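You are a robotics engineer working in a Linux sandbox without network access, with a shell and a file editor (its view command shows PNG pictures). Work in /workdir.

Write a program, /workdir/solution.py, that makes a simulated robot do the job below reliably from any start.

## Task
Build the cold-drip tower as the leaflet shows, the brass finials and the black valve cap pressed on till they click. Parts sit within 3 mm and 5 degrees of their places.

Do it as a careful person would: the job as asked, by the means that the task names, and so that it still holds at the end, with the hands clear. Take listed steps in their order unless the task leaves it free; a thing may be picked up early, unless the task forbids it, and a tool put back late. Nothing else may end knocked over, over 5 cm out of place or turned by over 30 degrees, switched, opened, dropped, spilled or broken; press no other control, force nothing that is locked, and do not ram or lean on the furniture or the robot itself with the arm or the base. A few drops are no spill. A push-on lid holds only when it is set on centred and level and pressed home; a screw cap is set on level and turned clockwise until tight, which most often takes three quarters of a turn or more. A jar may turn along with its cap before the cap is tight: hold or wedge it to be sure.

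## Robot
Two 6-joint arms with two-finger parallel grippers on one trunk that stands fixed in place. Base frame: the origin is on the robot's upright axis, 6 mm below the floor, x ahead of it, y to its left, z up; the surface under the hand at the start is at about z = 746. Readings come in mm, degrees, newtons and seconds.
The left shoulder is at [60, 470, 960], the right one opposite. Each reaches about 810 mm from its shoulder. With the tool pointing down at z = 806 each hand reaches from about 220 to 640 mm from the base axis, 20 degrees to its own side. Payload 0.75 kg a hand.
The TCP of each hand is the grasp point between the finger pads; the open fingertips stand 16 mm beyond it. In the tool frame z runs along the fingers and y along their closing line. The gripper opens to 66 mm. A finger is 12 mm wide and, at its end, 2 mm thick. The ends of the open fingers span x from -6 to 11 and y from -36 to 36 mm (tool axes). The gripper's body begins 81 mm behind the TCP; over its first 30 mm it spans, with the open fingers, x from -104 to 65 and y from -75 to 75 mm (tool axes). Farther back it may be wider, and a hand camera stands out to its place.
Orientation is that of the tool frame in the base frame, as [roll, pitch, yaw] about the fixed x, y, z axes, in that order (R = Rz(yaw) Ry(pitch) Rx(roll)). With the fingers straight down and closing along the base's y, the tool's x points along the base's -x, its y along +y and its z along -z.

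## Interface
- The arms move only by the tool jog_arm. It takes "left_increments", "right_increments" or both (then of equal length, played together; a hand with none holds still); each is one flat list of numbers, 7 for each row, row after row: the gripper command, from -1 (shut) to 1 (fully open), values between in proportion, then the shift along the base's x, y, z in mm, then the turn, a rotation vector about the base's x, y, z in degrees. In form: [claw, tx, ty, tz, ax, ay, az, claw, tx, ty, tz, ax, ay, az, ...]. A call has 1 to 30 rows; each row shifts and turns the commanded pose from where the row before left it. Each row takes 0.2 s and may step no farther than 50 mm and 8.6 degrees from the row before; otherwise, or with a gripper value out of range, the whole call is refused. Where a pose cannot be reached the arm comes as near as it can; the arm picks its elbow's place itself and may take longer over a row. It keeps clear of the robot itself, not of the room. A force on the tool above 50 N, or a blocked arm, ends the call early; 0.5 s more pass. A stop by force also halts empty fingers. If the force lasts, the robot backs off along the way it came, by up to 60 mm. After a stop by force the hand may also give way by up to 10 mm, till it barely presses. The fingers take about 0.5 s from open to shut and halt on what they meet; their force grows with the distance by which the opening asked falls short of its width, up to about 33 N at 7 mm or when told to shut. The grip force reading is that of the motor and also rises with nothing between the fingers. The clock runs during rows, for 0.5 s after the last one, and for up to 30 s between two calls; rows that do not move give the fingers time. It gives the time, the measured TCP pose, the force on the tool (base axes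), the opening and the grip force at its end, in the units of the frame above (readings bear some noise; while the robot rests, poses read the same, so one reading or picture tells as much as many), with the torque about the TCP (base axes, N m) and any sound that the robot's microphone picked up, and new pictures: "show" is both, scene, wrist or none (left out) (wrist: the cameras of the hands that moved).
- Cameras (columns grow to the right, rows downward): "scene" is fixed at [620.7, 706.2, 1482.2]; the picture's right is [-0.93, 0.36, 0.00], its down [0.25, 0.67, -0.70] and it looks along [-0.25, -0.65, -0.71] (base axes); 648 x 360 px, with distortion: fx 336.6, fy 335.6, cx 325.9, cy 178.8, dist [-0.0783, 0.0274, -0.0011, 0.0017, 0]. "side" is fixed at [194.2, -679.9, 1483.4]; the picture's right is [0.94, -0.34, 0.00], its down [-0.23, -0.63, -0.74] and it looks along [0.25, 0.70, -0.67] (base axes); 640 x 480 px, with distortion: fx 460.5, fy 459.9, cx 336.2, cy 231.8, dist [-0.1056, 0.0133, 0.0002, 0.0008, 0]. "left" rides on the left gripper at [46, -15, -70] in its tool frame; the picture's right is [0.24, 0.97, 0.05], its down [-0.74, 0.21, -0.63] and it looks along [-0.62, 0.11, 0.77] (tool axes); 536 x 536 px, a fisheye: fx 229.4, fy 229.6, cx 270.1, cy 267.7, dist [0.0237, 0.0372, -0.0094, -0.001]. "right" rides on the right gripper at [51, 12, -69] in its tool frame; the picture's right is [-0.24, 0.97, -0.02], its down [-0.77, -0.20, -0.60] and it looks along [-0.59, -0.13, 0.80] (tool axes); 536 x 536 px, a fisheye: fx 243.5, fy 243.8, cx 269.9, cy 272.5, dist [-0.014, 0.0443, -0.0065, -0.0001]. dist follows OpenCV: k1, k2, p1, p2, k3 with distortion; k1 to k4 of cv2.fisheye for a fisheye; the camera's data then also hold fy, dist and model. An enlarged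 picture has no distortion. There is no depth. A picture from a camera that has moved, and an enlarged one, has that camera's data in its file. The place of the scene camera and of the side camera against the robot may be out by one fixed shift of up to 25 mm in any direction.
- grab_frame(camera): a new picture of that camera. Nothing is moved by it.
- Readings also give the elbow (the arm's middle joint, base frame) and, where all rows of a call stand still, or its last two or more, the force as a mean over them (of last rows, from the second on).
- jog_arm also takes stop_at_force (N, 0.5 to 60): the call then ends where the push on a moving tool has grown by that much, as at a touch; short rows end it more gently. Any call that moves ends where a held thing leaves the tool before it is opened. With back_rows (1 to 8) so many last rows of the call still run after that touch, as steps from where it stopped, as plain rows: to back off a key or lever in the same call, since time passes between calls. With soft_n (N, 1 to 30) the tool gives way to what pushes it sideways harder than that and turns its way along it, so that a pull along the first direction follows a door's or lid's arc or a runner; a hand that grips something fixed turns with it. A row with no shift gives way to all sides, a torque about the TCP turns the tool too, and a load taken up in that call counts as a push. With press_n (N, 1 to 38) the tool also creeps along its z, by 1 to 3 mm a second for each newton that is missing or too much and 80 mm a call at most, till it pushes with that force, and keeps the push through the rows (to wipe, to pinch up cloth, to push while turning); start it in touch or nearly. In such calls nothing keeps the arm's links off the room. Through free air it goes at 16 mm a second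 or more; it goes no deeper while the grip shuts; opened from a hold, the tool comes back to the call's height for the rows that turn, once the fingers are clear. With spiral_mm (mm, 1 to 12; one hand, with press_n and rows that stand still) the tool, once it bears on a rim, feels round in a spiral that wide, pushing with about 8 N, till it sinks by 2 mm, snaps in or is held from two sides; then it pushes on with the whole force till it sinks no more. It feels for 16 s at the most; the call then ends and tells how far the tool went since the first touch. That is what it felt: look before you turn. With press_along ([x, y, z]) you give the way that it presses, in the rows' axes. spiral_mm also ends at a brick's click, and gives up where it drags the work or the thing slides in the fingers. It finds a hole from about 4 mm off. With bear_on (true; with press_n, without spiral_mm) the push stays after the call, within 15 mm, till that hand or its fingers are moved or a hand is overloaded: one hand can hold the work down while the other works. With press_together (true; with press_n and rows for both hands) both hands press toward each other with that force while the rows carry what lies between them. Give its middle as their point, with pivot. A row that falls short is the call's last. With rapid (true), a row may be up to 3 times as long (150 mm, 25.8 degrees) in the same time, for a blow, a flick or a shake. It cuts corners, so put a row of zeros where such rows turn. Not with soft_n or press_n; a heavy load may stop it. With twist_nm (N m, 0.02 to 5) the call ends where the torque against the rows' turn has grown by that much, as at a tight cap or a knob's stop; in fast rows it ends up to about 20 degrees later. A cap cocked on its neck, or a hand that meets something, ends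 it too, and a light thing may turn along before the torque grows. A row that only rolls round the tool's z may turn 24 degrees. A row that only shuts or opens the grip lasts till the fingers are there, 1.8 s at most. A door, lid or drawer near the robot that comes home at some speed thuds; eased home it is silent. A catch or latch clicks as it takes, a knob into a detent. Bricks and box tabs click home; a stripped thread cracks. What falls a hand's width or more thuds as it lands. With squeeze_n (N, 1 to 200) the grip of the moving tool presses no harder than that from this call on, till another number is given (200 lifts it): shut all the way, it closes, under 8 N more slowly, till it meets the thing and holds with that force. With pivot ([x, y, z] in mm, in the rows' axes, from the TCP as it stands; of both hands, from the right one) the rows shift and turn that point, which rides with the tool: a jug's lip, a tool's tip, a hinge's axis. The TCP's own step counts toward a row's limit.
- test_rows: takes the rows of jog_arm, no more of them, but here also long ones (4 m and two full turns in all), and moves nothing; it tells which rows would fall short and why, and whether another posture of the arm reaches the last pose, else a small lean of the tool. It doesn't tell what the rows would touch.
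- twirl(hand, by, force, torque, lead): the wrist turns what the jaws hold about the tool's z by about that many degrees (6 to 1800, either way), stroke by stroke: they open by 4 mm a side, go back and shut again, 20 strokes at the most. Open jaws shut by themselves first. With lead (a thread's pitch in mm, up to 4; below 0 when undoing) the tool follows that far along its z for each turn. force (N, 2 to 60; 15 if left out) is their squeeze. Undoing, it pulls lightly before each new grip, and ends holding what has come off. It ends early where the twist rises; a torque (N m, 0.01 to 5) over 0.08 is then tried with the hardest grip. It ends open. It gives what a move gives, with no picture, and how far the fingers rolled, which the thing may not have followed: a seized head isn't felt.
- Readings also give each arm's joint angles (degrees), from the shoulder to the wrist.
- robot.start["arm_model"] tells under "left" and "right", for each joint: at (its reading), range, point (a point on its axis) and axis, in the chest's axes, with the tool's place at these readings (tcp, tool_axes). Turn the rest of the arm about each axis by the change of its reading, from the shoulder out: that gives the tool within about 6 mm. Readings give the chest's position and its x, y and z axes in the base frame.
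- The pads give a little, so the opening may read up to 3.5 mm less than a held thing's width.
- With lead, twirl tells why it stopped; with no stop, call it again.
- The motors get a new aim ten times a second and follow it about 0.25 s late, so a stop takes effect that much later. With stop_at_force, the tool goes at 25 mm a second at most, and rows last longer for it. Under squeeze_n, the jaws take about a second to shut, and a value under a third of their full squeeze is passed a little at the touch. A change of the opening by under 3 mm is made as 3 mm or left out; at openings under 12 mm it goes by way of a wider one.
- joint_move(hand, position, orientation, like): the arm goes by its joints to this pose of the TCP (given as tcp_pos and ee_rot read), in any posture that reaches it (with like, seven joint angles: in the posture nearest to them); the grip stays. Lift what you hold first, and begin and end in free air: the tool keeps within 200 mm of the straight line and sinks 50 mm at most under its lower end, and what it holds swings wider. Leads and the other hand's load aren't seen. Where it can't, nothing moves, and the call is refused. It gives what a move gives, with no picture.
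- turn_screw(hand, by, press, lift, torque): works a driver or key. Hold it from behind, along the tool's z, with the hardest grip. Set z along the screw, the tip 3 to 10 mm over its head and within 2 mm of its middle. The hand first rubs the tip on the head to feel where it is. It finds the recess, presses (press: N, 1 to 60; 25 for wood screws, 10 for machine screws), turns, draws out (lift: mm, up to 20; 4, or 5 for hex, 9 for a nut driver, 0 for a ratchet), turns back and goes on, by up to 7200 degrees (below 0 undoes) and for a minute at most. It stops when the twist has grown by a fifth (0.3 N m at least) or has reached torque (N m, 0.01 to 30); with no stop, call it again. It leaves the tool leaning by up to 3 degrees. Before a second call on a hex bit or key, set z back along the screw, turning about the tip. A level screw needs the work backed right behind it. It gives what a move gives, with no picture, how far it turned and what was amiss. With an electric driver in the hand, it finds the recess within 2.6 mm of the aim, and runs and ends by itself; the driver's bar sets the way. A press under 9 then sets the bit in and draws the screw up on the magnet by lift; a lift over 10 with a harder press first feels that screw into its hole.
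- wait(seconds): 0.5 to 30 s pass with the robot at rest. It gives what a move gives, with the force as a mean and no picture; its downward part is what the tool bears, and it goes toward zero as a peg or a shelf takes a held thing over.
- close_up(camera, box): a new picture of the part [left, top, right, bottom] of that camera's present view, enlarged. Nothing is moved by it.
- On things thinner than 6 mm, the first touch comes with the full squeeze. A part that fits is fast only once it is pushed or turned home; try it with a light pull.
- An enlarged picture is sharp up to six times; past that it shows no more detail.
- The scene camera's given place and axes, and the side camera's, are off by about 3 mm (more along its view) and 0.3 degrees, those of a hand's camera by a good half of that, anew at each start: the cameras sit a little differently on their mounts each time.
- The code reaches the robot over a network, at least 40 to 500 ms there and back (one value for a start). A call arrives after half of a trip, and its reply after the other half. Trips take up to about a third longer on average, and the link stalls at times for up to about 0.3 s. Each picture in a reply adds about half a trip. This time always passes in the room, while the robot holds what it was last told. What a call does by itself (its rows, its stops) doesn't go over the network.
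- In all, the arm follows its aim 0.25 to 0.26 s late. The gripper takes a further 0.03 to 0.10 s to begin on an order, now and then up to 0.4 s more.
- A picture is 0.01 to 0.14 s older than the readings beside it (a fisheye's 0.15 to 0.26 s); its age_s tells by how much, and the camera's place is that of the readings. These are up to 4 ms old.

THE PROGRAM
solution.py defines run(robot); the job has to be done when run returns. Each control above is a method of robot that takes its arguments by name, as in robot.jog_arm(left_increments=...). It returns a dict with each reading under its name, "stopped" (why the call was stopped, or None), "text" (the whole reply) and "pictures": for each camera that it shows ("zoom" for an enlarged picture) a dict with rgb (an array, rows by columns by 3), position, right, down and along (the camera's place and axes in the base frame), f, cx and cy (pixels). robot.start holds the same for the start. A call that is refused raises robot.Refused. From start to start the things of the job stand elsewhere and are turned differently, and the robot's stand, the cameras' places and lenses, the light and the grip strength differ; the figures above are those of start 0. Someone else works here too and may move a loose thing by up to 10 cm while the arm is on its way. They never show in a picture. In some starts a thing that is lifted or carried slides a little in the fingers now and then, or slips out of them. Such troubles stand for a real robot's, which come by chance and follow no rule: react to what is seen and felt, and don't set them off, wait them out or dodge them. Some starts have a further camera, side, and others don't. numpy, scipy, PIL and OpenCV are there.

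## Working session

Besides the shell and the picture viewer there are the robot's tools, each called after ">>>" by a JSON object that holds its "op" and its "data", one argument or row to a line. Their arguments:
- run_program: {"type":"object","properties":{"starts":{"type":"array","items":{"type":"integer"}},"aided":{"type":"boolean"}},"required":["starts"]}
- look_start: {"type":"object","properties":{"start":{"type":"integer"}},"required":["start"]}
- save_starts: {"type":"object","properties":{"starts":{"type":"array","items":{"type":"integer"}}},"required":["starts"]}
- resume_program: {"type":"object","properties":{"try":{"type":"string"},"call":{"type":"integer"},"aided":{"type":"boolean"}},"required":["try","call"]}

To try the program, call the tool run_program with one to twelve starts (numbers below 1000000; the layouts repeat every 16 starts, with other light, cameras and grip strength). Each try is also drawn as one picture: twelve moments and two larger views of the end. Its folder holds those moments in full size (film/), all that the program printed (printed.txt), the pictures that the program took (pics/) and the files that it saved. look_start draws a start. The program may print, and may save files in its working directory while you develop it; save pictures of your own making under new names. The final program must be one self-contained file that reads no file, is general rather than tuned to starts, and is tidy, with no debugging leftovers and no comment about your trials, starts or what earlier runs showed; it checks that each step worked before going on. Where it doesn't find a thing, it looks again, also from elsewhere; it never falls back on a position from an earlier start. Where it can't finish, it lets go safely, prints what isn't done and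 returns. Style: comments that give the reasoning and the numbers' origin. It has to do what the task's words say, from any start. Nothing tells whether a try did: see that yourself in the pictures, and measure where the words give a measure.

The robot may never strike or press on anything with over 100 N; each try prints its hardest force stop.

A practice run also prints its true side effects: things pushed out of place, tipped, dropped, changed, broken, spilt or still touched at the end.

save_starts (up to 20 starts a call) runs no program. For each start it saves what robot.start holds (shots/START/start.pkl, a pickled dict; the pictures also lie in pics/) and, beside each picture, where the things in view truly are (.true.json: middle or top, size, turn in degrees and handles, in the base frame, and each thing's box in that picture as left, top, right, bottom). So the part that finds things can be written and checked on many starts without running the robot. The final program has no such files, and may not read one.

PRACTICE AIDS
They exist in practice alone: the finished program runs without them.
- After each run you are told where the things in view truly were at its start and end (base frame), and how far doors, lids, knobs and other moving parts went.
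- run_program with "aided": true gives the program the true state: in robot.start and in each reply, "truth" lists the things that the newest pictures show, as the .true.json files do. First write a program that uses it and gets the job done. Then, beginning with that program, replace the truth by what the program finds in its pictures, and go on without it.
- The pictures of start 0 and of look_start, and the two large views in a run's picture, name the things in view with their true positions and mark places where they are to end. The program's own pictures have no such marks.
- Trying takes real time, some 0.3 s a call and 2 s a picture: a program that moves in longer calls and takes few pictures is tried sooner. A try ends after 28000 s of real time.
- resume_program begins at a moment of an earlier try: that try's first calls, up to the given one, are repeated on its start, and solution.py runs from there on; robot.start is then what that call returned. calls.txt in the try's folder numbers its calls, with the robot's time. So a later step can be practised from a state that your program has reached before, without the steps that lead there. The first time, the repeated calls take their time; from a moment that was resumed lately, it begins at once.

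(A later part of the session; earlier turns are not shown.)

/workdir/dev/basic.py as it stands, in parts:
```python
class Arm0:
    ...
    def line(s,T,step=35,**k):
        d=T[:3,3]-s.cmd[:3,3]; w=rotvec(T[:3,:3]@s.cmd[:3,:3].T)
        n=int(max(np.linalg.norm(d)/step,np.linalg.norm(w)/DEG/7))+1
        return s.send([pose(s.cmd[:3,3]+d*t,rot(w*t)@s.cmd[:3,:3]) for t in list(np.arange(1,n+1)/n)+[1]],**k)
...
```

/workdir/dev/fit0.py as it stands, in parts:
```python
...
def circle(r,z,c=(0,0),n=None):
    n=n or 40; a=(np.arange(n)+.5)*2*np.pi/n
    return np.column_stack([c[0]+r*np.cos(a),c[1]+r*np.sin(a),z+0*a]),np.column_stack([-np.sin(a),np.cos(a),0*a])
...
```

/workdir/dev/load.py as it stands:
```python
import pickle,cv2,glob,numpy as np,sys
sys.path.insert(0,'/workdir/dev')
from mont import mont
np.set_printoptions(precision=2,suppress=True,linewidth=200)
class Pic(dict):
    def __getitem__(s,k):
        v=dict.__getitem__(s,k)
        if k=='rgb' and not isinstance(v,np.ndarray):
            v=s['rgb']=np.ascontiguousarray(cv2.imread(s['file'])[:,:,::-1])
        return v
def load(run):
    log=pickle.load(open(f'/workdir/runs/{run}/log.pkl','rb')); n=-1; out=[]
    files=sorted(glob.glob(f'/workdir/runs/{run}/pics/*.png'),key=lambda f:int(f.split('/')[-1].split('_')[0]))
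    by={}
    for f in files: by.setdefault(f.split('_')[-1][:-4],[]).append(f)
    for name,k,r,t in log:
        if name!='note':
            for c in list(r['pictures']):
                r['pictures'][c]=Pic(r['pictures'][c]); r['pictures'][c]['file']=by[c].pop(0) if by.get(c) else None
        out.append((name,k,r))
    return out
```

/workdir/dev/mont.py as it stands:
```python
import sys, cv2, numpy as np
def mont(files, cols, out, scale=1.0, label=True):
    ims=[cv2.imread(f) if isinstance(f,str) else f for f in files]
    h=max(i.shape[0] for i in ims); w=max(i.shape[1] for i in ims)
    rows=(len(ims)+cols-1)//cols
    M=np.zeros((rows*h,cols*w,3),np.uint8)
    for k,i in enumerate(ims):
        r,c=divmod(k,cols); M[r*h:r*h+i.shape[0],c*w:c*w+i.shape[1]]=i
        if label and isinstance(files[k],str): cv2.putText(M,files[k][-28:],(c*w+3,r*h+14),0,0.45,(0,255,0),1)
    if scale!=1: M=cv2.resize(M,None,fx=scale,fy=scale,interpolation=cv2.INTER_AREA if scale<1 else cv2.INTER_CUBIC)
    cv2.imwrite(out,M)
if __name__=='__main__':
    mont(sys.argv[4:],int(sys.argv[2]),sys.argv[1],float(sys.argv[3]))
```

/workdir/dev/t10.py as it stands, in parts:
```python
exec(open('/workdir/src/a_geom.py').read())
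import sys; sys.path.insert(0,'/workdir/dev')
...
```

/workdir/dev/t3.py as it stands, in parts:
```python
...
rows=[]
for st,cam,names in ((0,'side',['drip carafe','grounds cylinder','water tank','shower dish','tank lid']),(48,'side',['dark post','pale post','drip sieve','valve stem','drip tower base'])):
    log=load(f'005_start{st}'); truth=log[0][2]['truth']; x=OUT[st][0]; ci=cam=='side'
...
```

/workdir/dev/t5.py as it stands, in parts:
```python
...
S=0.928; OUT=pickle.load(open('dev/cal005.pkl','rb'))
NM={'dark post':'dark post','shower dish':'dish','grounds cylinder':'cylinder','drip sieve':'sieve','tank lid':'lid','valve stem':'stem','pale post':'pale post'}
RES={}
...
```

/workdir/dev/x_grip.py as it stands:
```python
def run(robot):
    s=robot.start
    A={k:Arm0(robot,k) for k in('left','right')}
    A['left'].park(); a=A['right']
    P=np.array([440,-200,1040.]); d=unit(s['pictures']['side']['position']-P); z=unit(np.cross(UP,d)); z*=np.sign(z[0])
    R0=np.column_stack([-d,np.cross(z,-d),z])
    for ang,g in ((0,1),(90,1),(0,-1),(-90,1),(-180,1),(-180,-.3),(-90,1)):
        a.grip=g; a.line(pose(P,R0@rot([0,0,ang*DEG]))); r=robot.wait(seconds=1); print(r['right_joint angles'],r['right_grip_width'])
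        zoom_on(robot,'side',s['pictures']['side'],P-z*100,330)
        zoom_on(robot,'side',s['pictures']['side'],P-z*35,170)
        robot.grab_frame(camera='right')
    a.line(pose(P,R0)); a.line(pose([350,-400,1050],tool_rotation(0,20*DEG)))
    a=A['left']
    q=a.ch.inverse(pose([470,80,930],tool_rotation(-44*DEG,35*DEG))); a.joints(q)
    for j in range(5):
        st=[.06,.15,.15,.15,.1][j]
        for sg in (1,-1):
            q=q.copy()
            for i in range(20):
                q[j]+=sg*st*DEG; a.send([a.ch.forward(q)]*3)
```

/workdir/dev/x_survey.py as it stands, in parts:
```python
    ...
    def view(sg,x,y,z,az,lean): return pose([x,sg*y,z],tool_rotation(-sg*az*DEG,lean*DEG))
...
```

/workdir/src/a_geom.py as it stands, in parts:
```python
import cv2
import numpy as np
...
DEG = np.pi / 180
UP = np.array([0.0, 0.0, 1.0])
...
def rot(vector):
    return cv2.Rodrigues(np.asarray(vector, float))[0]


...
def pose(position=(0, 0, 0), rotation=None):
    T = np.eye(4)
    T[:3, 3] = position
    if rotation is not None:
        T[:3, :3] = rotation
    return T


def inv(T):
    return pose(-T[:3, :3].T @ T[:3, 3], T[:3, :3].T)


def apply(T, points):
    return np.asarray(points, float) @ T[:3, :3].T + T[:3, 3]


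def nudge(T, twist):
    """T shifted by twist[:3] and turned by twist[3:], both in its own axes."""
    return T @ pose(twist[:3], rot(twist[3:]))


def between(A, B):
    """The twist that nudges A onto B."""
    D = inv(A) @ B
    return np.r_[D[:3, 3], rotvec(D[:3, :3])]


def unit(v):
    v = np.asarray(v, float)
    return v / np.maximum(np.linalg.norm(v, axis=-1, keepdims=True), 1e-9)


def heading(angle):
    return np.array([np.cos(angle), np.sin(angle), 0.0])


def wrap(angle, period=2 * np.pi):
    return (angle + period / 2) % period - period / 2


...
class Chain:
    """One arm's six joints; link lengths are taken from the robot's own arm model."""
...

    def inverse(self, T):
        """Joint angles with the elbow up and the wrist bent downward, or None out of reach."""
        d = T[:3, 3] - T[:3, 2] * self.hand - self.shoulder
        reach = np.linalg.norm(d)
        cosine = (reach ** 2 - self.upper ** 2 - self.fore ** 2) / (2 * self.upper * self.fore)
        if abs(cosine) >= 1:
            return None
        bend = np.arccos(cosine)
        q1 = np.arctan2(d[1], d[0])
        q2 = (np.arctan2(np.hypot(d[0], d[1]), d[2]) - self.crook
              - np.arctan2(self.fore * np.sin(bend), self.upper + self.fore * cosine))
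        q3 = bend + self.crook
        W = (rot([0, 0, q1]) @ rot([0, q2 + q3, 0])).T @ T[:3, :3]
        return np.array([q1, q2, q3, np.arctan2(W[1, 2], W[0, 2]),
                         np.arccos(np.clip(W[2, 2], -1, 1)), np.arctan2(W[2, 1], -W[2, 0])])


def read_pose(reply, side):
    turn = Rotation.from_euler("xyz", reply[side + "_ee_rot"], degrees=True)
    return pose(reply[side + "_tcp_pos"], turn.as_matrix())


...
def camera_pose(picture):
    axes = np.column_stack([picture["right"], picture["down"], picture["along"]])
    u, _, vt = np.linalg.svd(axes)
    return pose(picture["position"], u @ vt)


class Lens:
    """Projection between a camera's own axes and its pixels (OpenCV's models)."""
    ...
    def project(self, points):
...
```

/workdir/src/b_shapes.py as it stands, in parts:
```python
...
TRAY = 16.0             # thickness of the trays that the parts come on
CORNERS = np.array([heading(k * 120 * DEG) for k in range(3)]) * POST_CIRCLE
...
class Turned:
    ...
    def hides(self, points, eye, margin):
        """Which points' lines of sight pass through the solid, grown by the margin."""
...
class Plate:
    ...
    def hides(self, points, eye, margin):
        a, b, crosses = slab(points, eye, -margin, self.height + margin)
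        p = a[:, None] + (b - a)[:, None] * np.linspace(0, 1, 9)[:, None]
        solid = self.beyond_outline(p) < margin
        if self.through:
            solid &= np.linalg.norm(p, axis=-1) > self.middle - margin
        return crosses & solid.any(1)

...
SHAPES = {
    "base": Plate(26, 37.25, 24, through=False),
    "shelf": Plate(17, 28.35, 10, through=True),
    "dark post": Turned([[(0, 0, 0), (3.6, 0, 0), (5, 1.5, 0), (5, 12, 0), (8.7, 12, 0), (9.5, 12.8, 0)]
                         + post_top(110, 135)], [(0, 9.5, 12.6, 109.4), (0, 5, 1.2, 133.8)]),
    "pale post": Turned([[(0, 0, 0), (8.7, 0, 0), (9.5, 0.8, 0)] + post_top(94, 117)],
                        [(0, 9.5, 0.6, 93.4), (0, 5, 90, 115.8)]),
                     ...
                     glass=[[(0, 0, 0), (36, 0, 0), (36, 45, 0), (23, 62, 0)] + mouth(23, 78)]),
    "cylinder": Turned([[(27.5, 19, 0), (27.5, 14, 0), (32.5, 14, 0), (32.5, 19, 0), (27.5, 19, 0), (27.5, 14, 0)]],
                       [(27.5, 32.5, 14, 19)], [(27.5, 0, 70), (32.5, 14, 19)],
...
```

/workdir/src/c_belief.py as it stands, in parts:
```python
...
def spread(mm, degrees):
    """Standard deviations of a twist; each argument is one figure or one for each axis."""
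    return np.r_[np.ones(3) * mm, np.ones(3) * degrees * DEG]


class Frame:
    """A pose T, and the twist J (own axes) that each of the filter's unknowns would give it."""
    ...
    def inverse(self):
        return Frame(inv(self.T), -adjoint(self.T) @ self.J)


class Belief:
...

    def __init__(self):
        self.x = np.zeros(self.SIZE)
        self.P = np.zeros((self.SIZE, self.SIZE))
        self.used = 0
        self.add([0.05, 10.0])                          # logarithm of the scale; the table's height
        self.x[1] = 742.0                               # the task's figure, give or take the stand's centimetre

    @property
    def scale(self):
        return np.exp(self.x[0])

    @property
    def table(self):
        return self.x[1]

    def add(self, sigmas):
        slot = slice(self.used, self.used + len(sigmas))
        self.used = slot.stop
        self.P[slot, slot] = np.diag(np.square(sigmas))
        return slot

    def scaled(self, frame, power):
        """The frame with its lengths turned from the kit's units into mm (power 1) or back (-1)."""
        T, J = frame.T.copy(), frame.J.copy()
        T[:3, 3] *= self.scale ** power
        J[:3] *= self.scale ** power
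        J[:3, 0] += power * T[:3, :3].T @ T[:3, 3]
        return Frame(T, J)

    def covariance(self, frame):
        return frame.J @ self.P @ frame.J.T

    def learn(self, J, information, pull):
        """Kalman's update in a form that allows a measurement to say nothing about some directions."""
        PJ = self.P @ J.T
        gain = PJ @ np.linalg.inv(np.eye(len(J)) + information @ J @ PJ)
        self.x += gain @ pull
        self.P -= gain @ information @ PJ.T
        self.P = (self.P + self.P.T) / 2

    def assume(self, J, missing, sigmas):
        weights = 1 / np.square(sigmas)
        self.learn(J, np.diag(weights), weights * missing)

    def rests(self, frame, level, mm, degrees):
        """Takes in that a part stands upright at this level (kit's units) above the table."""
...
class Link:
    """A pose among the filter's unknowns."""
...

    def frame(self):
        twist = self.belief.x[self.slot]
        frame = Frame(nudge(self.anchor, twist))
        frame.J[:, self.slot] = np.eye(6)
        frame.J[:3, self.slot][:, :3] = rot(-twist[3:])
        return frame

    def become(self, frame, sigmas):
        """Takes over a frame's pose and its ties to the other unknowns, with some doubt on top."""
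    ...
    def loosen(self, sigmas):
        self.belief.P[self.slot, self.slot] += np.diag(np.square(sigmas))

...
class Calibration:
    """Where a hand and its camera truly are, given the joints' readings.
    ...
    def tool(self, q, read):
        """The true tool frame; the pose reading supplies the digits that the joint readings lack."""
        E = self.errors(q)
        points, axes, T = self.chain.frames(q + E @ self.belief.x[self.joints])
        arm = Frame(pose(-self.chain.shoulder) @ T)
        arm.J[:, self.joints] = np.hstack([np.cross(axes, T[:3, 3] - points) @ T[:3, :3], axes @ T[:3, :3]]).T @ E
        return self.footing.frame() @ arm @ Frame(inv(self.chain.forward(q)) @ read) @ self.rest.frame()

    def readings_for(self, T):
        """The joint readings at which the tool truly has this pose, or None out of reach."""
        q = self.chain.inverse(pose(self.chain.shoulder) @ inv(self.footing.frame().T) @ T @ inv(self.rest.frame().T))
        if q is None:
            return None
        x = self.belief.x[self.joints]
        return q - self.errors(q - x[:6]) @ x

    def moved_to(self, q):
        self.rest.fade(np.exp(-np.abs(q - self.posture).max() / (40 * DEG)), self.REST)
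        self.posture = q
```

```bash
cd /workdir && python3 - <<'EOF'
s=open('src/a_geom.py').read()
s=s.replace('''    def inverse(self, T):
        """Joint angles with the elbow up and the wrist bent downward, or None out of reach."""''','''    def inverse(self, T, roll=0.0):
        """Joint angles with the elbow up and the forearm nearest to this roll, or None out of reach."""''')
s=s.replace('''        return np.array([q1, q2, q3, np.arctan2(W[1, 2], W[0, 2]),
                         np.arccos(np.clip(W[2, 2], -1, 1)), np.arctan2(W[2, 1], -W[2, 0])])''','''        q4 = roll + wrap(np.arctan2(W[1, 2], W[0, 2]) - roll, np.pi)
        W = rot([0, 0, -q4]) @ W
        return np.array([q1, q2, q3, q4, np.arctan2(W[0, 2], W[2, 2]), np.arctan2(W[1, 0], W[1, 1])])''')
s=s.replace('''

def read_pose(reply, side):''','''
    def read(self, reply, side):
        return np.delete(reply[side + "_joint angles"], 2) * self.signs * DEG


def read_pose(reply, side):''')
open('src/a_geom.py','w').write(s)
s=open('src/c_belief.py').read()
s=s.replace('''    def readings_for(self, T):''','''    def readings_for(self, T, roll=0.0):''')
s=s.replace('''        q = self.chain.inverse(pose(self.chain.shoulder) @ inv(self.footing.frame().T) @ T @ inv(self.rest.frame().T))
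''','''        T = pose(self.chain.shoulder) @ inv(self.footing.T) @ T @ inv(self.rest.T)
        q = self.chain.inverse(T, roll)
''')
s=s.replace('''    def frame(self):
        twist = self.belief.x[self.slot]
        frame = Frame(nudge(self.anchor, twist))
        frame.J[:, self.slot] = np.eye(6)
        frame.J[:3, self.slot][:, :3] = rot(-twist[3:])
''','''    @property
    def T(self):
        return nudge(self.anchor, self.belief.x[self.slot])

    def frame(self):
        frame = Frame(self.T)
        frame.J[:, self.slot] = np.eye(6)
        frame.J[:3, self.slot][:, :3] = rot(-self.belief.x[self.slot][3:])
''')
open('src/c_belief.py','w').write(s)
EOF
cat > src/d_vision.py <<'EOF'
# ---------------------------------------------------------------- the hand's own shape (tool axes)

def block(x, y, z):
    """A box as half-spaces: rows (normal, offset) with normal . point <= offset inside."""
    return np.array([np.r_[sign * axis, sign * limit] for axis, span in zip(np.eye(3), (x, y, z))
                     for sign, limit in zip((-1, 1), span)])


def hand_solids(opening):
    """Fingers and gripper body as convex solids; the fingers' slopes were measured in pictures."""
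    w = opening / 2
    finger = np.vstack([block((-25, 31), (w, w + 25), (-75, 16)),
                        [[0, -1, -0.123, -w - 1.97], [0, 1, 0.385, w + 7.9], [-1, 0, 0.353, 6.7], [1, 0, 0.204, 12.3]]])
    knuckle = block((-20, 31), (w + 6, w + 25), (-72, -42))
    solids = [s * [1, side, 1, 1] for s in (finger, knuckle) for side in (1, -1)]
    return solids + [block((-38, 24), (-75, 75), (-105, -71))]


def blocked(solids, points, eye, margin):
    """Which points' lines of sight pass through one of the convex solids, grown by the margin."""
    hidden = np.zeros(len(points), bool)
    for solid in solids:
        room = solid[:, 3] + margin - points @ solid[:, :3].T
        rate = (eye - points) @ solid[:, :3].T
        t = room / np.where(np.abs(rate) < 1e-9, 1e-9, rate)
        enter = np.maximum(np.where(rate < 0, t, 0).max(1), 0)
        leave = np.minimum(np.where(rate >= 0, t, 1).min(1), 1)
        hidden |= enter < leave
    return hidden


# ---------------------------------------------------------------- pictures and edges

def sample(image, pixels, interpolation=cv2.INTER_LINEAR):
    pixels = np.ascontiguousarray(pixels, np.float32)
    return cv2.remap(image, pixels, None, interpolation)


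class View:
    """A hand camera's picture, prepared for finding edges, with the readings it was taken at."""
    BINS = 8                # edge directions told apart in a coarse search

    def __init__(self, picture, arm):
        self.lens, self.arm = Lens(picture), arm
        self.q, self.opening = arm.q, arm.opening
        self.read = camera_pose(picture) @ inv(arm.mount)
        self.colour = cv2.GaussianBlur(picture["rgb"].astype(np.float32), (0, 0), 0.6 if self.lens.model else 1.0)
        light = cv2.GaussianBlur(self.colour.mean(2), (0, 0), 3)[..., None] + 30
        gx, gy = (cv2.Sobel(self.colour, -1, dx, 1 - dx) / 8 / light for dx in (1, 0))
        self.tensor = np.dstack([(gx * gx).sum(2), (gx * gy).sum(2), (gy * gy).sum(2)])
        grain = np.sqrt(np.median((self.tensor[..., 0] + self.tensor[..., 2])[light[..., 0] > 80]))
        self.faint = max(0.012, 2 * np.nan_to_num(grain))       # an edge of this slope counts half
        self.maps = {}

    def camera(self):
        return self.arm.calibration.tool(self.q, self.read) @ self.arm.calibration.mount.frame()

    def shows(self, points):
        """Which points (camera's axes) lie in the picture and clear of this hand's fingers."""
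        pixels = self.lens.project(points)
        inside = (pixels > 4).all(1) & (pixels < self.lens.size - 5).all(1) & (unit(points)[:, 2] > np.cos(62 * DEG))
        mount = self.arm.calibration.mount.T
        return inside & ~blocked(hand_solids(self.opening), apply(mount, points), mount[:3, 3], 1.5)

    def strength(self, tensor, normal):
        """From 0 to 1: how much the picture changes across an edge of this normal, and not along it."""
        nx, ny = normal[..., 0], normal[..., 1]
        across = tensor[..., 0] * nx * nx + 2 * tensor[..., 1] * nx * ny + tensor[..., 2] * ny * ny
        along = tensor[..., 0] + tensor[..., 2] - across
        slope = np.maximum(np.sqrt(np.abs(across)) - 1.5 * np.sqrt(np.abs(along)), 0)
        return slope / (slope + self.faint)

    def nearest_edges(self, pixels, normals, reach):
        """For each point the offset to the likeliest edge along its normal, and that edge's strength."""
        steps = np.arange(-int(3 * reach) - 2, int(3 * reach) + 2.1, 0.5)
        g = self.strength(sample(self.tensor, pixels[:, None] + steps[:, None] * normals[:, None]), normals[:, None])
        peaks = (g[:, 2:-2] >= g[:, 1:-3]) & (g[:, 2:-2] > g[:, 3:-1])
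        merit = peaks * g[:, 2:-2] * np.exp(-0.5 * (steps[2:-2] / reach) ** 2)
        i, j = np.arange(len(g)), merit.argmax(1)
        before, peak, after = g[i, j], g[i, j + 2], g[i, j + 4]
        vertex = np.clip(0.5 * (before - after) / np.minimum(before - 2 * peak + after, -1e-6), -0.6, 0.6)
        return steps[j + 2] + vertex, peak * peaks[i, j]

    def support(self, pixels, normals, tolerance):
        """Edge strength within a tolerance of the pixels (candidates by points), for coarse searches."""
        radius = int(round(tolerance))
        if radius not in self.maps:
            kernel = cv2.getStructuringElement(cv2.MORPH_ELLIPSE, (radius | 1, radius | 1))
            layers = [self.strength(self.tensor, heading(k * np.pi / self.BINS).astype(np.float32))
                      for k in range(self.BINS)]
            self.maps = {radius: cv2.GaussianBlur(cv2.dilate(np.vstack(layers), kernel), (0, 0), 0.3 + radius / 2)}
        layer = np.round(np.arctan2(normals[:, 1], normals[:, 0]) / np.pi * self.BINS) % self.BINS
        pixels = np.clip(pixels, 0, self.lens.size.astype(np.float32) - 1)
        pixels[..., 1] += layer * self.lens.size[1]
        return sample(self.maps[radius], pixels, cv2.INTER_NEAREST)

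    def trace(self, T, points, tangents):
        """Pixels and normals of a shape's edge points, and how the pixels move as the shape is nudged."""
        seen = apply(T, points)
        pixels = self.lens.project(seen)
        slope = np.stack([self.lens.project(seen + 0.01 * axis) - pixels for axis in T[:3, :3].T], -1) / 0.01
        along = unit(np.einsum("nij,nj->ni", slope, tangents))
        return pixels, along[:, ::-1] * [1, -1], np.dstack([slope, np.cross(points[:, None], slope)])


class Match:
    """A shape laid on a picture's edges: its pose in the camera's axes and the kit's units.

    expected and covariance say where it may be; visible(T, points) drops what other things hide.
    """

    def __init__(self, view, shape, expected, covariance, visible):
        self.view, self.shape, self.expected, self.visible = view, shape, expected, visible
        self.covariance = covariance + np.diag(spread(0.03, 0.03) ** 2)
        self.quality, self.count, self.T = 0.0, 0, expected
        middle = apply(expected, UP * shape.height / 2)
        self.per_mm = view.lens.f[0] / (np.linalg.norm(middle) if view.lens.model else max(middle[2], 20))
        self.fine = np.hypot(0.8, 0.2 * self.per_mm)    # pixels: the edges' blur, and the shapes' own error

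    def edges(self, T):
        eye = inv(T)[:3, 3]
        spacing = max((self.shape.radius + self.shape.height / 3) / 14, 2.5 / self.per_mm)
        points, tangents = self.shape.edges(eye, spacing)
        own = ~self.shape.hides(points, eye, -0.4)
        keep = own & self.view.shows(apply(T, points)) & self.visible(T, points)
        self.share = keep.sum() / max(own.sum(), 1)
        return points[keep], tangents[keep]

    def search(self):
        """Tries poses from all over the range of doubt and refines the best few."""
        points, tangents = self.edges(self.expected)
        self.count = len(points)
        if self.count < 12:
            return self
        pixels, normals, J = self.view.trace(self.expected, points, tangents)
        root = np.linalg.cholesky(self.covariance)
        modes = np.linalg.svd(np.einsum("ni,nij->nj", normals, J) @ root, compute_uv=False) / np.sqrt(len(points))
        tolerance = self.fine
        while np.maximum(1, 5 * modes / tolerance).prod() > 8000:
            tolerance *= 1.2
        starts = [np.zeros(6)]
        if modes[0] > self.fine:
            count = int(3 * np.maximum(1, 5 * modes / tolerance).prod()) + 200
            draws = np.random.default_rng(0).normal(0, 1.3, (count, 6))
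            twists, few = draws @ root.T, slice(None, None, len(points) // 110 + 1)
            shifts = (twists.astype(np.float32) @ J[few].reshape(-1, 6).T.astype(np.float32)).reshape(count, -1, 2)
            merit = self.view.support(shifts + pixels[few].astype(np.float32), normals[few], tolerance).mean(1)
            for _ in range(4):
                best = merit.argmax()
                starts.append(twists[best])
                apart = ((shifts[:, ::4] - shifts[best, ::4]) * normals[few][::4]).sum(2)
                merit[np.square(apart).mean(1) < (1.5 * tolerance) ** 2] = -1
        fits = [self.refine(nudge(self.expected, twist), 1.5 * tolerance) for twist in starts]
        _, self.quality, self.T, self.information, self.pull, self.surprise = max(fits, key=lambda fit: fit[0])
        self.count = len(self.edges(self.T)[0])
        return self

    def refine(self, T, reach):
        """Gauss-Newton steps toward the nearest edges, looking less far each time."""
        points, tangents = self.edges(T)
        if len(points) < 12:
            return -1.0, 0.0, T, np.zeros((6, 6)), np.zeros(6), 0.0
        prior = np.linalg.inv(self.covariance)
        for reach in np.r_[reach, np.geomspace(reach, self.fine, 5), self.fine]:
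            pixels, normals, J = self.view.trace(T, points, tangents)
            offsets, strength = self.view.nearest_edges(pixels, normals, reach)
            hits = strength * np.exp(-0.5 * (offsets / reach) ** 2)
            # Neighbouring points err alike, so all together count as some 25 separate ones at most.
            weights = hits ** 2 / (0.35 * reach) ** 2 * min(1, 25 / len(points))
            J = np.einsum("ni,nij->nj", normals, J)
            information, pull = J.T @ (J * weights[:, None]), J.T @ (weights * offsets)
            step = np.linalg.solve(information + prior, pull + prior @ between(T, self.expected))
            T = nudge(T, step)
        away = between(self.expected, T)
        surprise = away @ prior @ away
        return hits.mean() - 0.004 * surprise, hits.mean(), T, information, pull - information @ step, surprise


EOF
cat > dev/off.py <<'EOF'
# offline helpers
import sys,time; sys.path.insert(0,'/workdir/dev')
from load import *
import glob as _g
for _f in sorted(_g.glob('/workdir/src/*.py')): exec(compile(open(_f).read(),_f,'exec'))
cv2.setNumThreads(1)
SC=[.928,.949,1.07,1.012,1.035,1.016,1.051,.963,.981,.98,1.072,1.013,1.0,.926,1.021,.937]
NAMES={'drip tower base':'base','dark post':'dark post','pale post':'pale post','tower shelf':'shelf','drip carafe':'carafe','grounds cylinder':'cylinder','drip sieve':'sieve','shower dish':'dish','water tank':'tank','valve stem':'stem','tank lid':'lid'}
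def true_pose(t,s):
    k=NAMES[t['name']]; p=np.r_[t['centre'][:2],t['centre'][2]-SHAPES[k].height*s/2]; a=(t['yaw']+90)*DEG
    if k in('base','shelf'): return k,pose(p-heading(a)*16.5*s,rot([0,0,a]))
    return k,pose(p)
def truths(L,s):
    out={}
    for n,k,r in L:
        if n!='note':
            for t in r.get('truth',[]):
                if t['name'] in NAMES: out[(t['name'],tuple(np.round(np.array(t['centre'][:2])/1)))]=true_pose(t,s)
    return list(out.values())
class FakeArm:
    def __init__(s,belief,start,side):
        s.side=side; s.chain=Chain(start,side); s.mount=inv(read_pose(start,side))@camera_pose(start['pictures'][side]); s.calibration=Calibration(belief,s.chain,s.mount); s.note(start); s.held=None
    def note(s,r):
        if s.side+'_tcp_pos' in r: s.q=s.chain.read(r,s.side); s.opening=r[s.side+'_grip_width']; s.read=read_pose(r,s.side)
    def frame(s): return s.calibration.tool(s.q,s.read)
def overlay(view,matches,im=None,z=1,col=(0,255,0)):
    if im is None: im=cv2.resize(np.clip(view.colour[:,:,::-1],0,255).astype(np.uint8),None,fx=z,fy=z,interpolation=cv2.INTER_CUBIC)
    for m in matches:
        P,_=m.edges(m.T)
        for p in (view.lens.project(apply(m.T,P))+.5)*z-.5: cv2.circle(im,tuple((p*16).astype(int).tolist()),12,col,-1,cv2.LINE_AA,4)
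    return im
EOF
```

```text
(no output)
```

```bash
cd /workdir && cat >> src/d_vision.py <<'EOF'
def find_plates(view, belief):
    """The base and the shelves in a picture, found by their three dark holes with no calibration."""
    grey = np.log(view.colour.mean(2) + 20)
    spots = cv2.GaussianBlur(cv2.morphologyEx(grey, cv2.MORPH_BLACKHAT, np.ones((11, 11))), (0, 0), 1.5)
    xx, xy, yy = (cv2.Sobel(spots, -1, dx, 2 - dx) for dx in (2, 1, 0))
    spots = np.where(xx < 0, xx * yy - xy * xy, 0)      # high for round spots, low for lines
    rows, columns = np.nonzero(spots == cv2.dilate(spots, np.ones((7, 7))))
    order = np.argsort(-spots[rows, columns])[:400]
    rays = view.lens.rays(np.column_stack([columns, rows])[order])
    camera = view.camera().T
    eye, rays = camera[:3, 3], rays[view.shows(300 * rays)] @ camera[:3, :3].T
    rays = rays[rays[:, 2] < -0.5][:70]
    holes = rays * (belief.table + 30 - eye[2]) / rays[:, 2:]
    trios = holes[list(combinations(range(len(holes)), 3))].reshape(-1, 3, 3)
    ranks = np.array([sum(trio) for trio in combinations(range(len(holes)), 3)])
    sides = np.linalg.norm(trios - np.roll(trios, 1, 1), axis=2) / (POST_CIRCLE * np.sqrt(3))
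    fair = (np.abs(np.log(sides.mean(1))) < 0.27) & (sides.max(1) < 1.2 * sides.min(1))
    found = []
    for index in np.flatnonzero(fair)[np.argsort(ranks[fair])][:30]:
        trio = trios[index] / sides[index].mean()
        middle = trio.mean(0)
        yaw = np.angle((((trio - middle) @ [1, 1j, 0]) ** 3).sum()) / 3
        for kind in ("base", "shelf"):
            T = pose(rotation=camera[:3, :3].T) @ pose(middle - UP * SHAPES[kind].height, rot(UP * yaw))
            match = Match(view, SHAPES[kind], T, np.diag(spread(3, 3) ** 2))
            if match.refine(T, 2.5)[1] > 0.25:
                found.append((kind, match.search()))
    plates = []
    for kind, match in sorted(found, key=lambda entry: -entry[1].quality):
        if all(np.linalg.norm(match.T[:3, 3] - other.T[:3, 3]) > 100 for _, other in plates):
            plates.append((kind, match))
    return [(kind, match) for kind, match in plates if match.quality > 0.35 and match.share > 0.75]


EOF
sed -i 's/^import cv2$/from itertools import combinations\n\nimport cv2/' src/a_geom.py
sed -i 's/def __init__(self, view, shape, expected, covariance, visible):/def __init__(self, view, shape, expected, covariance, visible=lambda T, points: True):/' src/d_vision.py
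cat > dev/t11.py <<'EOF'
exec(open('/workdir/dev/off.py').read())
for st in map(int,sys.argv[1:]):
    L=load(f'010_start{st}'); B=Belief(); A={k:FakeArm(B,L[0][2],k) for k in('left','right')}; tr=truths(L,SC[st]); ims=[]; t0=time.time(); line=[]
    for n,k,r in L[1:]:
        for a in A.values(): a.note(r)
        for c,p in r['pictures'].items():
            if c in A:
                v=View(p,A[c]); F=find_plates(v,B); ims.append(overlay(v,[m for _,m in F])); o=[]
                for kind,m in F:
                    W=v.camera().T@pose(m.T[:3,3]*SC[st],m.T[:3,:3]); d=min(np.linalg.norm(W[:3,3]-T[:3,3]) for kk,T in tr if kk==kind)
                    o.append('%s%.2f%s'%(kind[0],m.quality,'!%d'%d if d>70 else ''))
                line.append(' '.join(o))
    print(st,'%.0fs'%(time.time()-t0),' | '.join(line))
mont(ims,4,'out/m.png',.8)
EOF
python3 dev/t11.py 0 1 2 3
```

```text
0 7s s0.60 | b0.64 | b0.56 s0.38!787 | b0.63 | b0.54 | b0.61 | s0.58 | s0.62 b0.37!535 | s0.55 | s0.73 | b0.59 s0.52
1 7s s0.59 | s0.68 | s0.66 b0.62 | s0.67 b0.67 s0.36!205 | s0.66 b0.63 | b0.78 s0.76 | s0.70 s0.36!421 | s0.63 | s0.61 b0.57 | b0.70 s0.58 | s0.65 b0.63
2 6s s0.66 | b0.68 s0.65 | s0.65 b0.56 | b0.67 s0.66 | b0.67 s0.65 | b0.79 | s0.45 |  | s0.48 | s0.49 b0.47 | b0.55 s0.53
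3 5s  | s0.55 | s0.57 b0.56 | s0.58 | s0.66 b0.65 |  | s0.59 |  | b0.52 |  | b0.56
```

```bash
cd /workdir && sed -i 's/if match.quality > 0.35 and match.share > 0.75/if match.quality > 0.45 and match.share > 0.75/' src/d_vision.py && cat > src/e_kit.py <<'EOF'
# ---------------------------------------------------------------- the kit on the table

class Part:
    """One part. Its link is its pose on its holder: the table (None), a hand, or the base."""

    def __init__(self, belief, kind):
        self.belief, self.kind, self.shape = belief, kind, SHAPES[kind]
        self.link = Link(belief, pose(), spread(0, 0))
        self.holder, self.found = None, False

    def frame(self):
        if self.holder is None:
            return self.link.frame()
        if isinstance(self.holder, Part):
            return self.holder.frame() @ self.belief.scaled(self.link.frame(), 1)
        return self.holder.frame() @ self.link.frame()

    def inward(self):
        """From the robot's axes and millimetres to the part's own axes and units."""
        return np.diag([1 / self.belief.scale] * 3 + [1]) @ inv(self.frame().T)

    def pass_to(self, holder, sigmas):
        frame = self.frame() if holder is None else holder.frame().inverse() @ self.frame()
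        self.link.become(self.belief.scaled(frame, -1) if isinstance(holder, Part) else frame, sigmas)
        self.holder = holder


class Kit:
    def __init__(self, belief, arms):
        self.belief, self.arms = belief, arms
        self.parts = [Part(belief, kind) for kind, _ in STEPS]
        self.base = self.parts[0]

    def of(self, kind):
        return [part for part in self.parts if part.kind == kind]

    def seen_from(self, view, part):
        return self.belief.scaled(view.camera().inverse() @ part.frame(), -1)

    def match(self, view, part):
        """Looks for the part where it may be, leaving out what other parts and the other hand hide."""
        outward = np.linalg.inv(part.inward())
        others = [(other.shape, other.inward() @ outward) for other in self.parts if other.found and other is not part]
        hands = [(hand_solids(arm.opening), inv(arm.frame().T) @ outward) for arm in self.arms if arm is not view.arm]

        def visible(T, points):
            eye, hidden = inv(T)[:3, 3], np.zeros(len(points), bool)
            points = points + 1.5 * unit(eye - points)
            for shape, X in others:
                hidden |= shape.hides(apply(X, points), apply(X, eye), 0)
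            for solids, X in hands:
                hidden |= blocked(solids, apply(X, points), apply(X, eye), 1.5)
            return ~hidden

        frame = self.seen_from(view, part)
        return Match(view, part.shape, frame.T, self.belief.covariance(frame), visible).search()

    def accept(self, part, match):
        frame = self.seen_from(match.view, part)
        self.belief.learn(frame.J, match.information, match.information @ between(frame.T, match.T) + match.pull)

    def calibrate(self, views):
        """Learns the arms' errors from all sightings of the base and the shelves; tells if that worked."""
        belief = self.belief
        blank = belief.x.copy(), belief.P.copy()
        plates, sightings = [self.base] + self.of("shelf"), {}
        for view in views:
            for kind, match in find_plates(view, belief):
                T = view.camera().T @ match.T
                sightings[view, plates[0 if kind == "base" else 1 if T[1, 3] > 0 else 2]] = match
        for part in plates:
            places = {key: key[0].camera().T @ match.T for key, match in sightings.items() if key[1] is part}
            if not places:
                return False
            typical = min(places.values(), key=lambda T: sum(np.linalg.norm((T - U)[:3, 3]) for U in places.values()))
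            part.link.anchor, part.found = typical, True
            for key, T in places.items():
                match = sightings.pop(key)
                turn = between(T, typical)[5]           # a plate looks the same every 120 degrees
                if np.linalg.norm((T - typical)[:3, 3]) < 130:
                    T = nudge(match.T, np.r_[np.zeros(5), turn - wrap(turn, 120 * DEG)])
                    sightings[key] = Match(key[0], part.shape, T, np.diag(spread(2, 2) ** 2)).search()
        for _ in range(2):
            self.settle(views, plates, sightings, blank)
            for view in views:
                view.arm.calibration.moved_to(view.q)
                for part in plates:
                    kept = belief.P.copy()
                    part.link.loosen(spread(2, 1))
                    match = self.match(view, part)
                    belief.P = kept
                    sightings.pop((view, part), None)
                    if match.quality > 0.42 and match.share > 0.5:
                        sightings[view, part] = match
        self.settle(views, plates, sightings, blank)
        return all(sum(view.arm is arm and part is self.base for view, part in sightings) > 1 for arm in self.arms)

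    def settle(self, views, plates, sightings, blank):
        """The first errors are too large for one linear step, so the sightings are taken in repeatedly."""
        belief = self.belief
        for _ in range(4):
            belief.P = blank[1].copy()
            for part in plates:
                part.link.become(Frame(part.link.T), spread(100, 30))
            fixed = slice(0, self.base.link.slot.start)
            belief.P[fixed, fixed] *= 100
            belief.rests(self.base.frame(), 0, 0.2, 0.05)
            for shelf in plates[1:]:
                belief.rests(shelf.frame(), TRAY + 12, 1.5, 5)      # on its two rests, or tipped over one
            for view in views:
                view.arm.calibration.moved_to(view.q)
                for part in plates:
                    if (view, part) in sightings:
                        self.accept(part, sightings[view, part])
            belief.assume(np.eye(belief.SIZE)[fixed], (blank[0] - belief.x)[fixed], np.sqrt(np.diag(blank[1]))[fixed])


EOF
cat >> src/b_shapes.py <<'EOF'
# The leaflet's steps, each with the place of the part's origin on the base.
STEPS = ([("base", UP * 0), ("carafe", UP * 20)] + [("dark post", c + UP * 12) for c in CORNERS]
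         + [("shelf", UP * 122), ("cylinder", UP * 118), ("sieve", UP * 121), ("dish", UP * 182)]
         + [("pale post", c + UP * 132) for c in CORNERS] + [("shelf", UP * 226)]
         + [("finial", c + UP * 236) for c in CORNERS]
         + [("tank", UP * 225), ("stem", UP * 229), ("lid", UP * 303), ("cap", UP * 331)])


EOF
cat > dev/t12.py <<'EOF'
exec(open('/workdir/dev/off.py').read())
def survey(st):
    L=load(f'010_start{st}'); B=Belief(); A={k:FakeArm(B,L[0][2],k) for k in('left','right')}; V=[]
    for n,k,r in L[1:]:
        for a in A.values(): a.note(r)
        V+=[View(p,A[c]) for c,p in r['pictures'].items() if c in A]
    del V[5]
    K=Kit(B,list(A.values())); ok=K.calibrate(V); tr=truths(L,SC[st])
    pl=[p for p in K.parts if p.found]
    E=np.array([p.frame().T[:3,3] for p in pl]); G=np.array([min((T[:3,3] for k,T in tr if k==p.kind),key=lambda x:np.linalg.norm(x-e)) for p,e in zip(pl,E)])
    a=np.angle((((E-E.mean(0))@[1,1j,0])*np.conj((G-G.mean(0))@[1,1j,0])).sum()); X=pose(E.mean(0),rot(UP*a))@pose(-G.mean(0))
    return ok,K,V,[(k,X@T) for k,T in tr],E-apply(X,G),X
if __name__=='__main__':
  ims=[]
  for st in map(int,sys.argv[1:]):
    t0=time.time(); ok,K,V,tr,res,X=survey(st); B=K.belief; sd=np.sqrt(np.diag(B.P))
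    print(st,ok,'%.0fs'%(time.time()-t0),'scale %.3f (%.3f) sd %.3f'%(B.scale,SC[st],sd[0]),'res',np.abs(res).max(0),'shift',apply(X,[480,0,750])-[480,0,750],*[f'{a.side[0]} mount {B.x[a.calibration.mount.slot][:3]} sd {sd[a.calibration.mount.slot][:3]}' for a in K.arms])
    g=np.stack(np.meshgrid(np.arange(850,130,-1.5),np.arange(700,-700,-1.5),indexing='ij'),-1); g=np.dstack([g,np.full(g.shape[:2],B.table+16*B.scale)]); S=[]
    for v in V:
        c=apply(inv(v.camera().T),g); im=sample(v.colour,v.lens.project(c)); im[~v.shows(c.reshape(-1,3)).reshape(g.shape[:2])]=np.nan; S.append(im)
    ims.append(np.nan_to_num(np.nanmedian(S,0)).astype(np.uint8)[:,:,::-1])
  mont(ims,2,'out/m.png',1)
EOF
python3 dev/t12.py 0 1 3 9 12 15 2>&1 | grep -v -i "warn\|ims.append"
```

```text
0 True 7s scale 0.928 (0.928) sd 0.004 res [0.29 1.08 0.54] shift [-6.1   1.53 -0.69] l mount [-0.77  0.21 -2.03] sd [1.43 1.68 1.55] r mount [ 1.67  0.32 -1.73] sd [1.59 1.57 1.6 ]
1 True 9s scale 0.948 (0.949) sd 0.003 res [0.3  1.14 0.2 ] shift [-1.4  -4.64  2.11] l mount [ 0.6   2.47 -1.35] sd [1.62 1.63 1.76] r mount [ 0.22  1.72 -1.22] sd [1.42 1.65 1.57]
3 True 6s scale 1.019 (1.012) sd 0.005 res [0.95 1.85 0.77] shift [ 9.34  0.63 -0.48] l mount [ 0.19  0.71 -0.9 ] sd [1.66 1.74 1.74] r mount [0.32 0.65 0.15] sd [2.31 2.11 2.26]
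9 True 8s scale 0.978 (0.980) sd 0.003 res [0.02 0.42 0.94] shift [ 1.64 -2.27 -0.23] l mount [-0.16  0.99  2.13] sd [1.21 1.64 1.58] r mount [ 0.6  -0.34 -1.57] sd [1.73 1.78 1.83]
12 True 7s scale 1.000 (1.000) sd 0.003 res [0.14 0.51 0.39] shift [-2.8   6.53 -2.26] l mount [-0.41  1.47  0.11] sd [1.52 1.62 1.77] r mount [ 2.39  0.72 -0.56] sd [1.4  1.63 1.49]
15 True 7s scale 0.937 (0.937) sd 0.003 res [0.31 0.7  0.23] shift [ 8.9  -2.38 -1.21] l mount [-0.57 -0.19 -0.23] sd [1.44 1.63 1.6 ] r mount [ 0.57  0.7  -0.31] sd [1.63 1.63 1.71]
```

View /workdir/out/m.png

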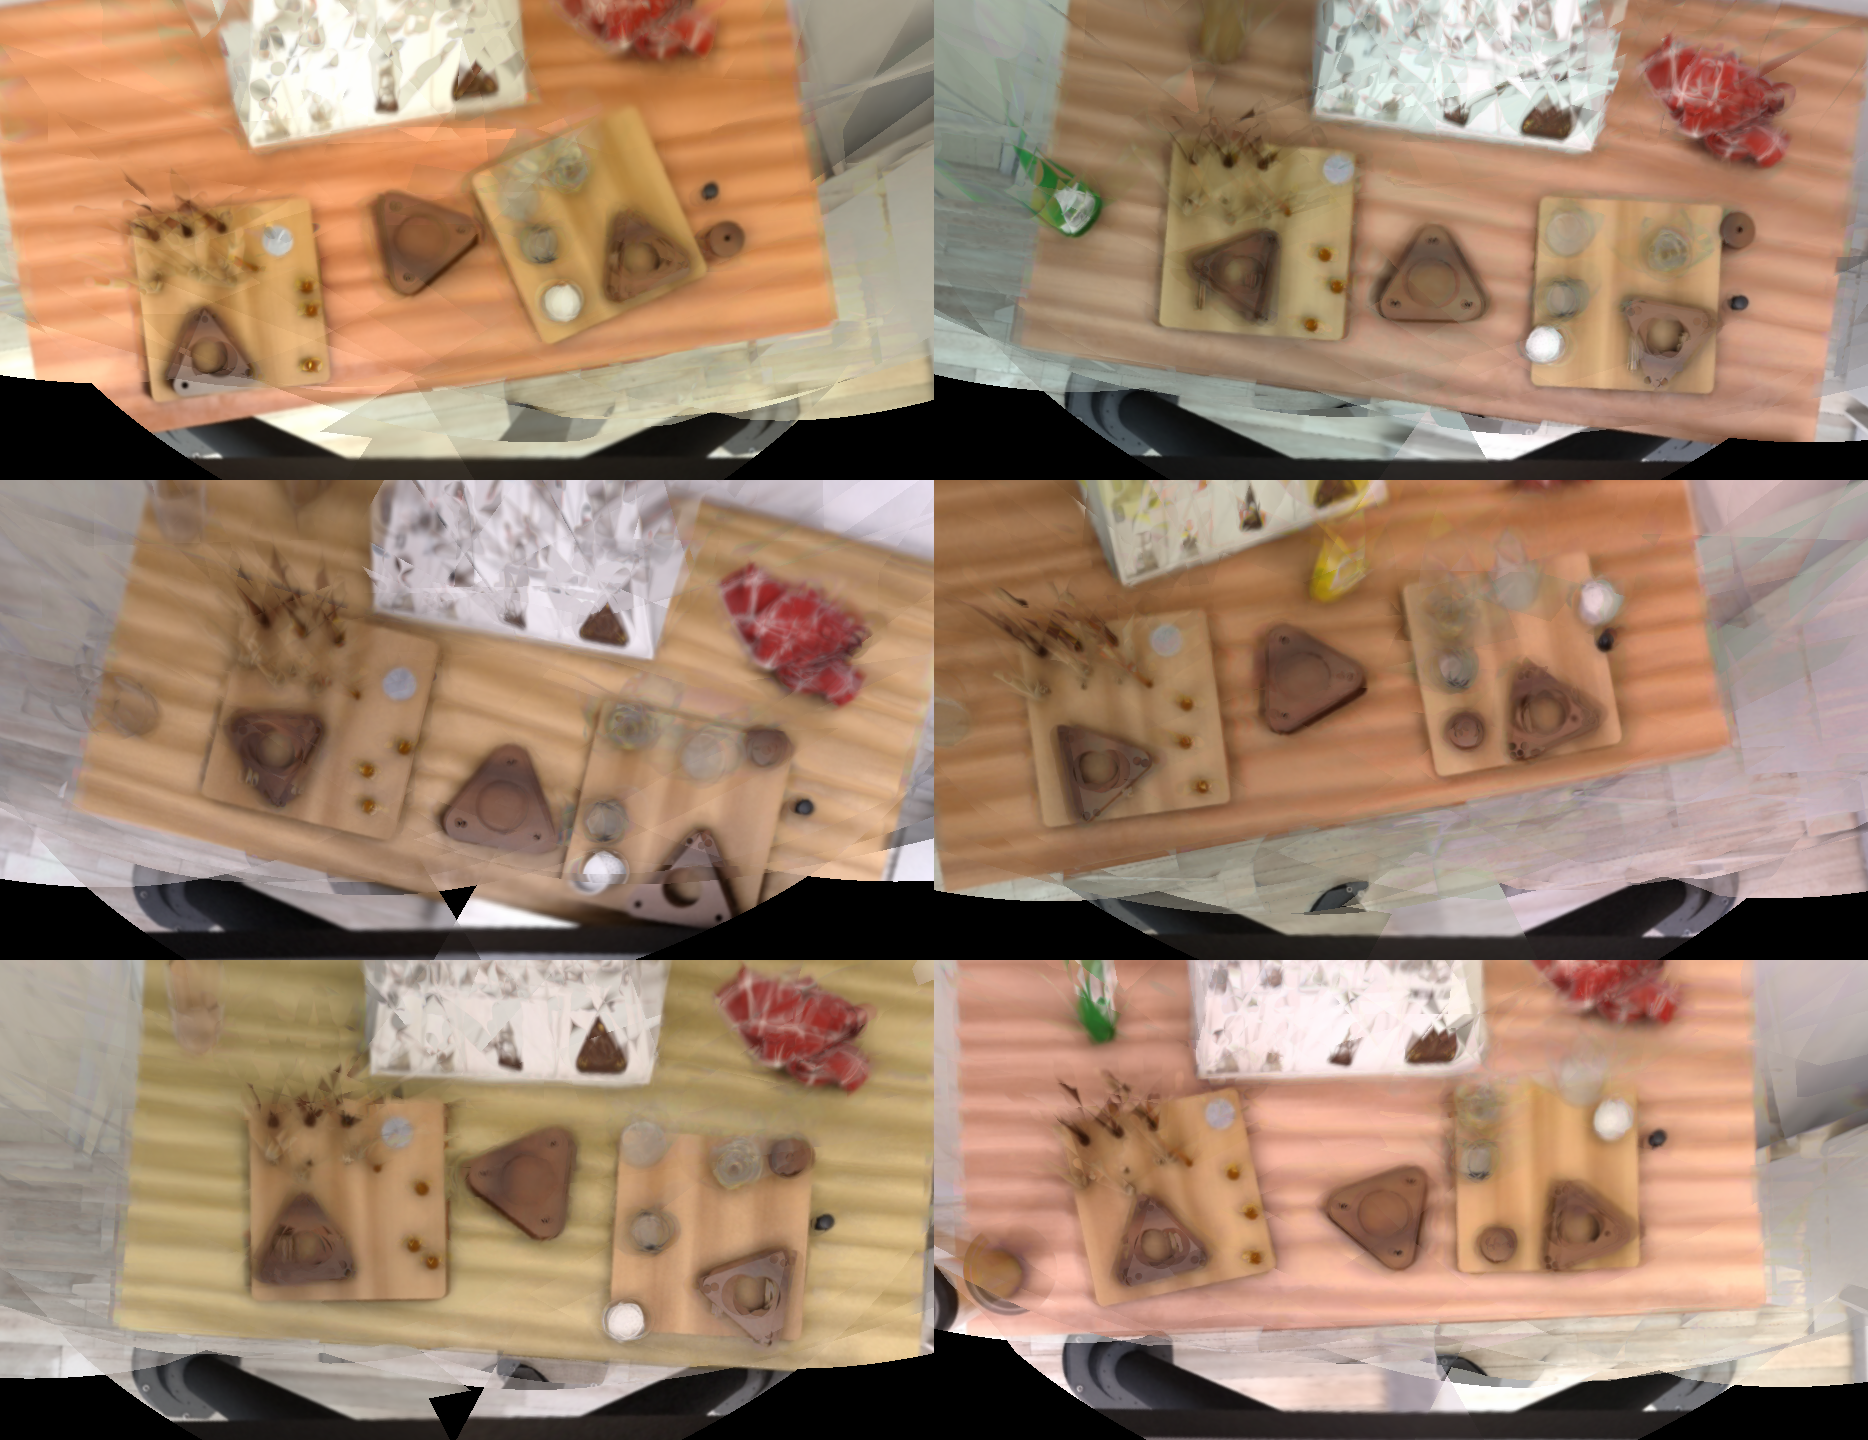

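```bash
cd /workdir
python3 - <<'EOF'
exec(open('/workdir/dev/off.py').read())
ims=[]
for st in (5,10,13):
  s=pickle.load(open(f'shots/{st}/start.pkl','rb')); L=load(f'010_start{st}')
  for side,idx in (('left',13),('right',22)):
    B=Belief(); a=FakeArm(B,s,side); p=[p for n,k,r in L[1:] for p in r['pictures'].values()][idx]; Ln=Lens(p); M=inv(a.mount); z=5
    im=cv2.resize((255*(p['rgb'][:,:,::-1]/255.)**.5).astype(np.uint8),None,fx=z,fy=z,interpolation=cv2.INTER_CUBIC)
    for sg in(1,-1):
        for A,Bb,col in [((-1,33,16),(-25,41.4,-52),(0,0,255)),((9,33,16),(20,39.6,-38),(0,255,0)),((9,34.7,16),(20,55.5,-38),(255,0,0)),((-1,34.7,16),(-21,56.5,-40),(0,255,255))]:
            for t in np.linspace(0,.6,14):
                u=(Ln.project(apply(M,(np.array(A)*(1-t)+np.array(Bb)*t)*[1,sg,1]))+.5)*z; cv2.circle(im,tuple(u.astype(int).tolist()),2,col,-1)
    for sg in(-1,1):
        u=(Ln.project(apply(M,[5,sg*37,2]))*z).astype(int); ims.append(im[u[1]-200:u[1]+200,u[0]-200:u[0]+200])
mont(ims,4,'out/m.png',1)
EOF
```

```text
(no output)
```

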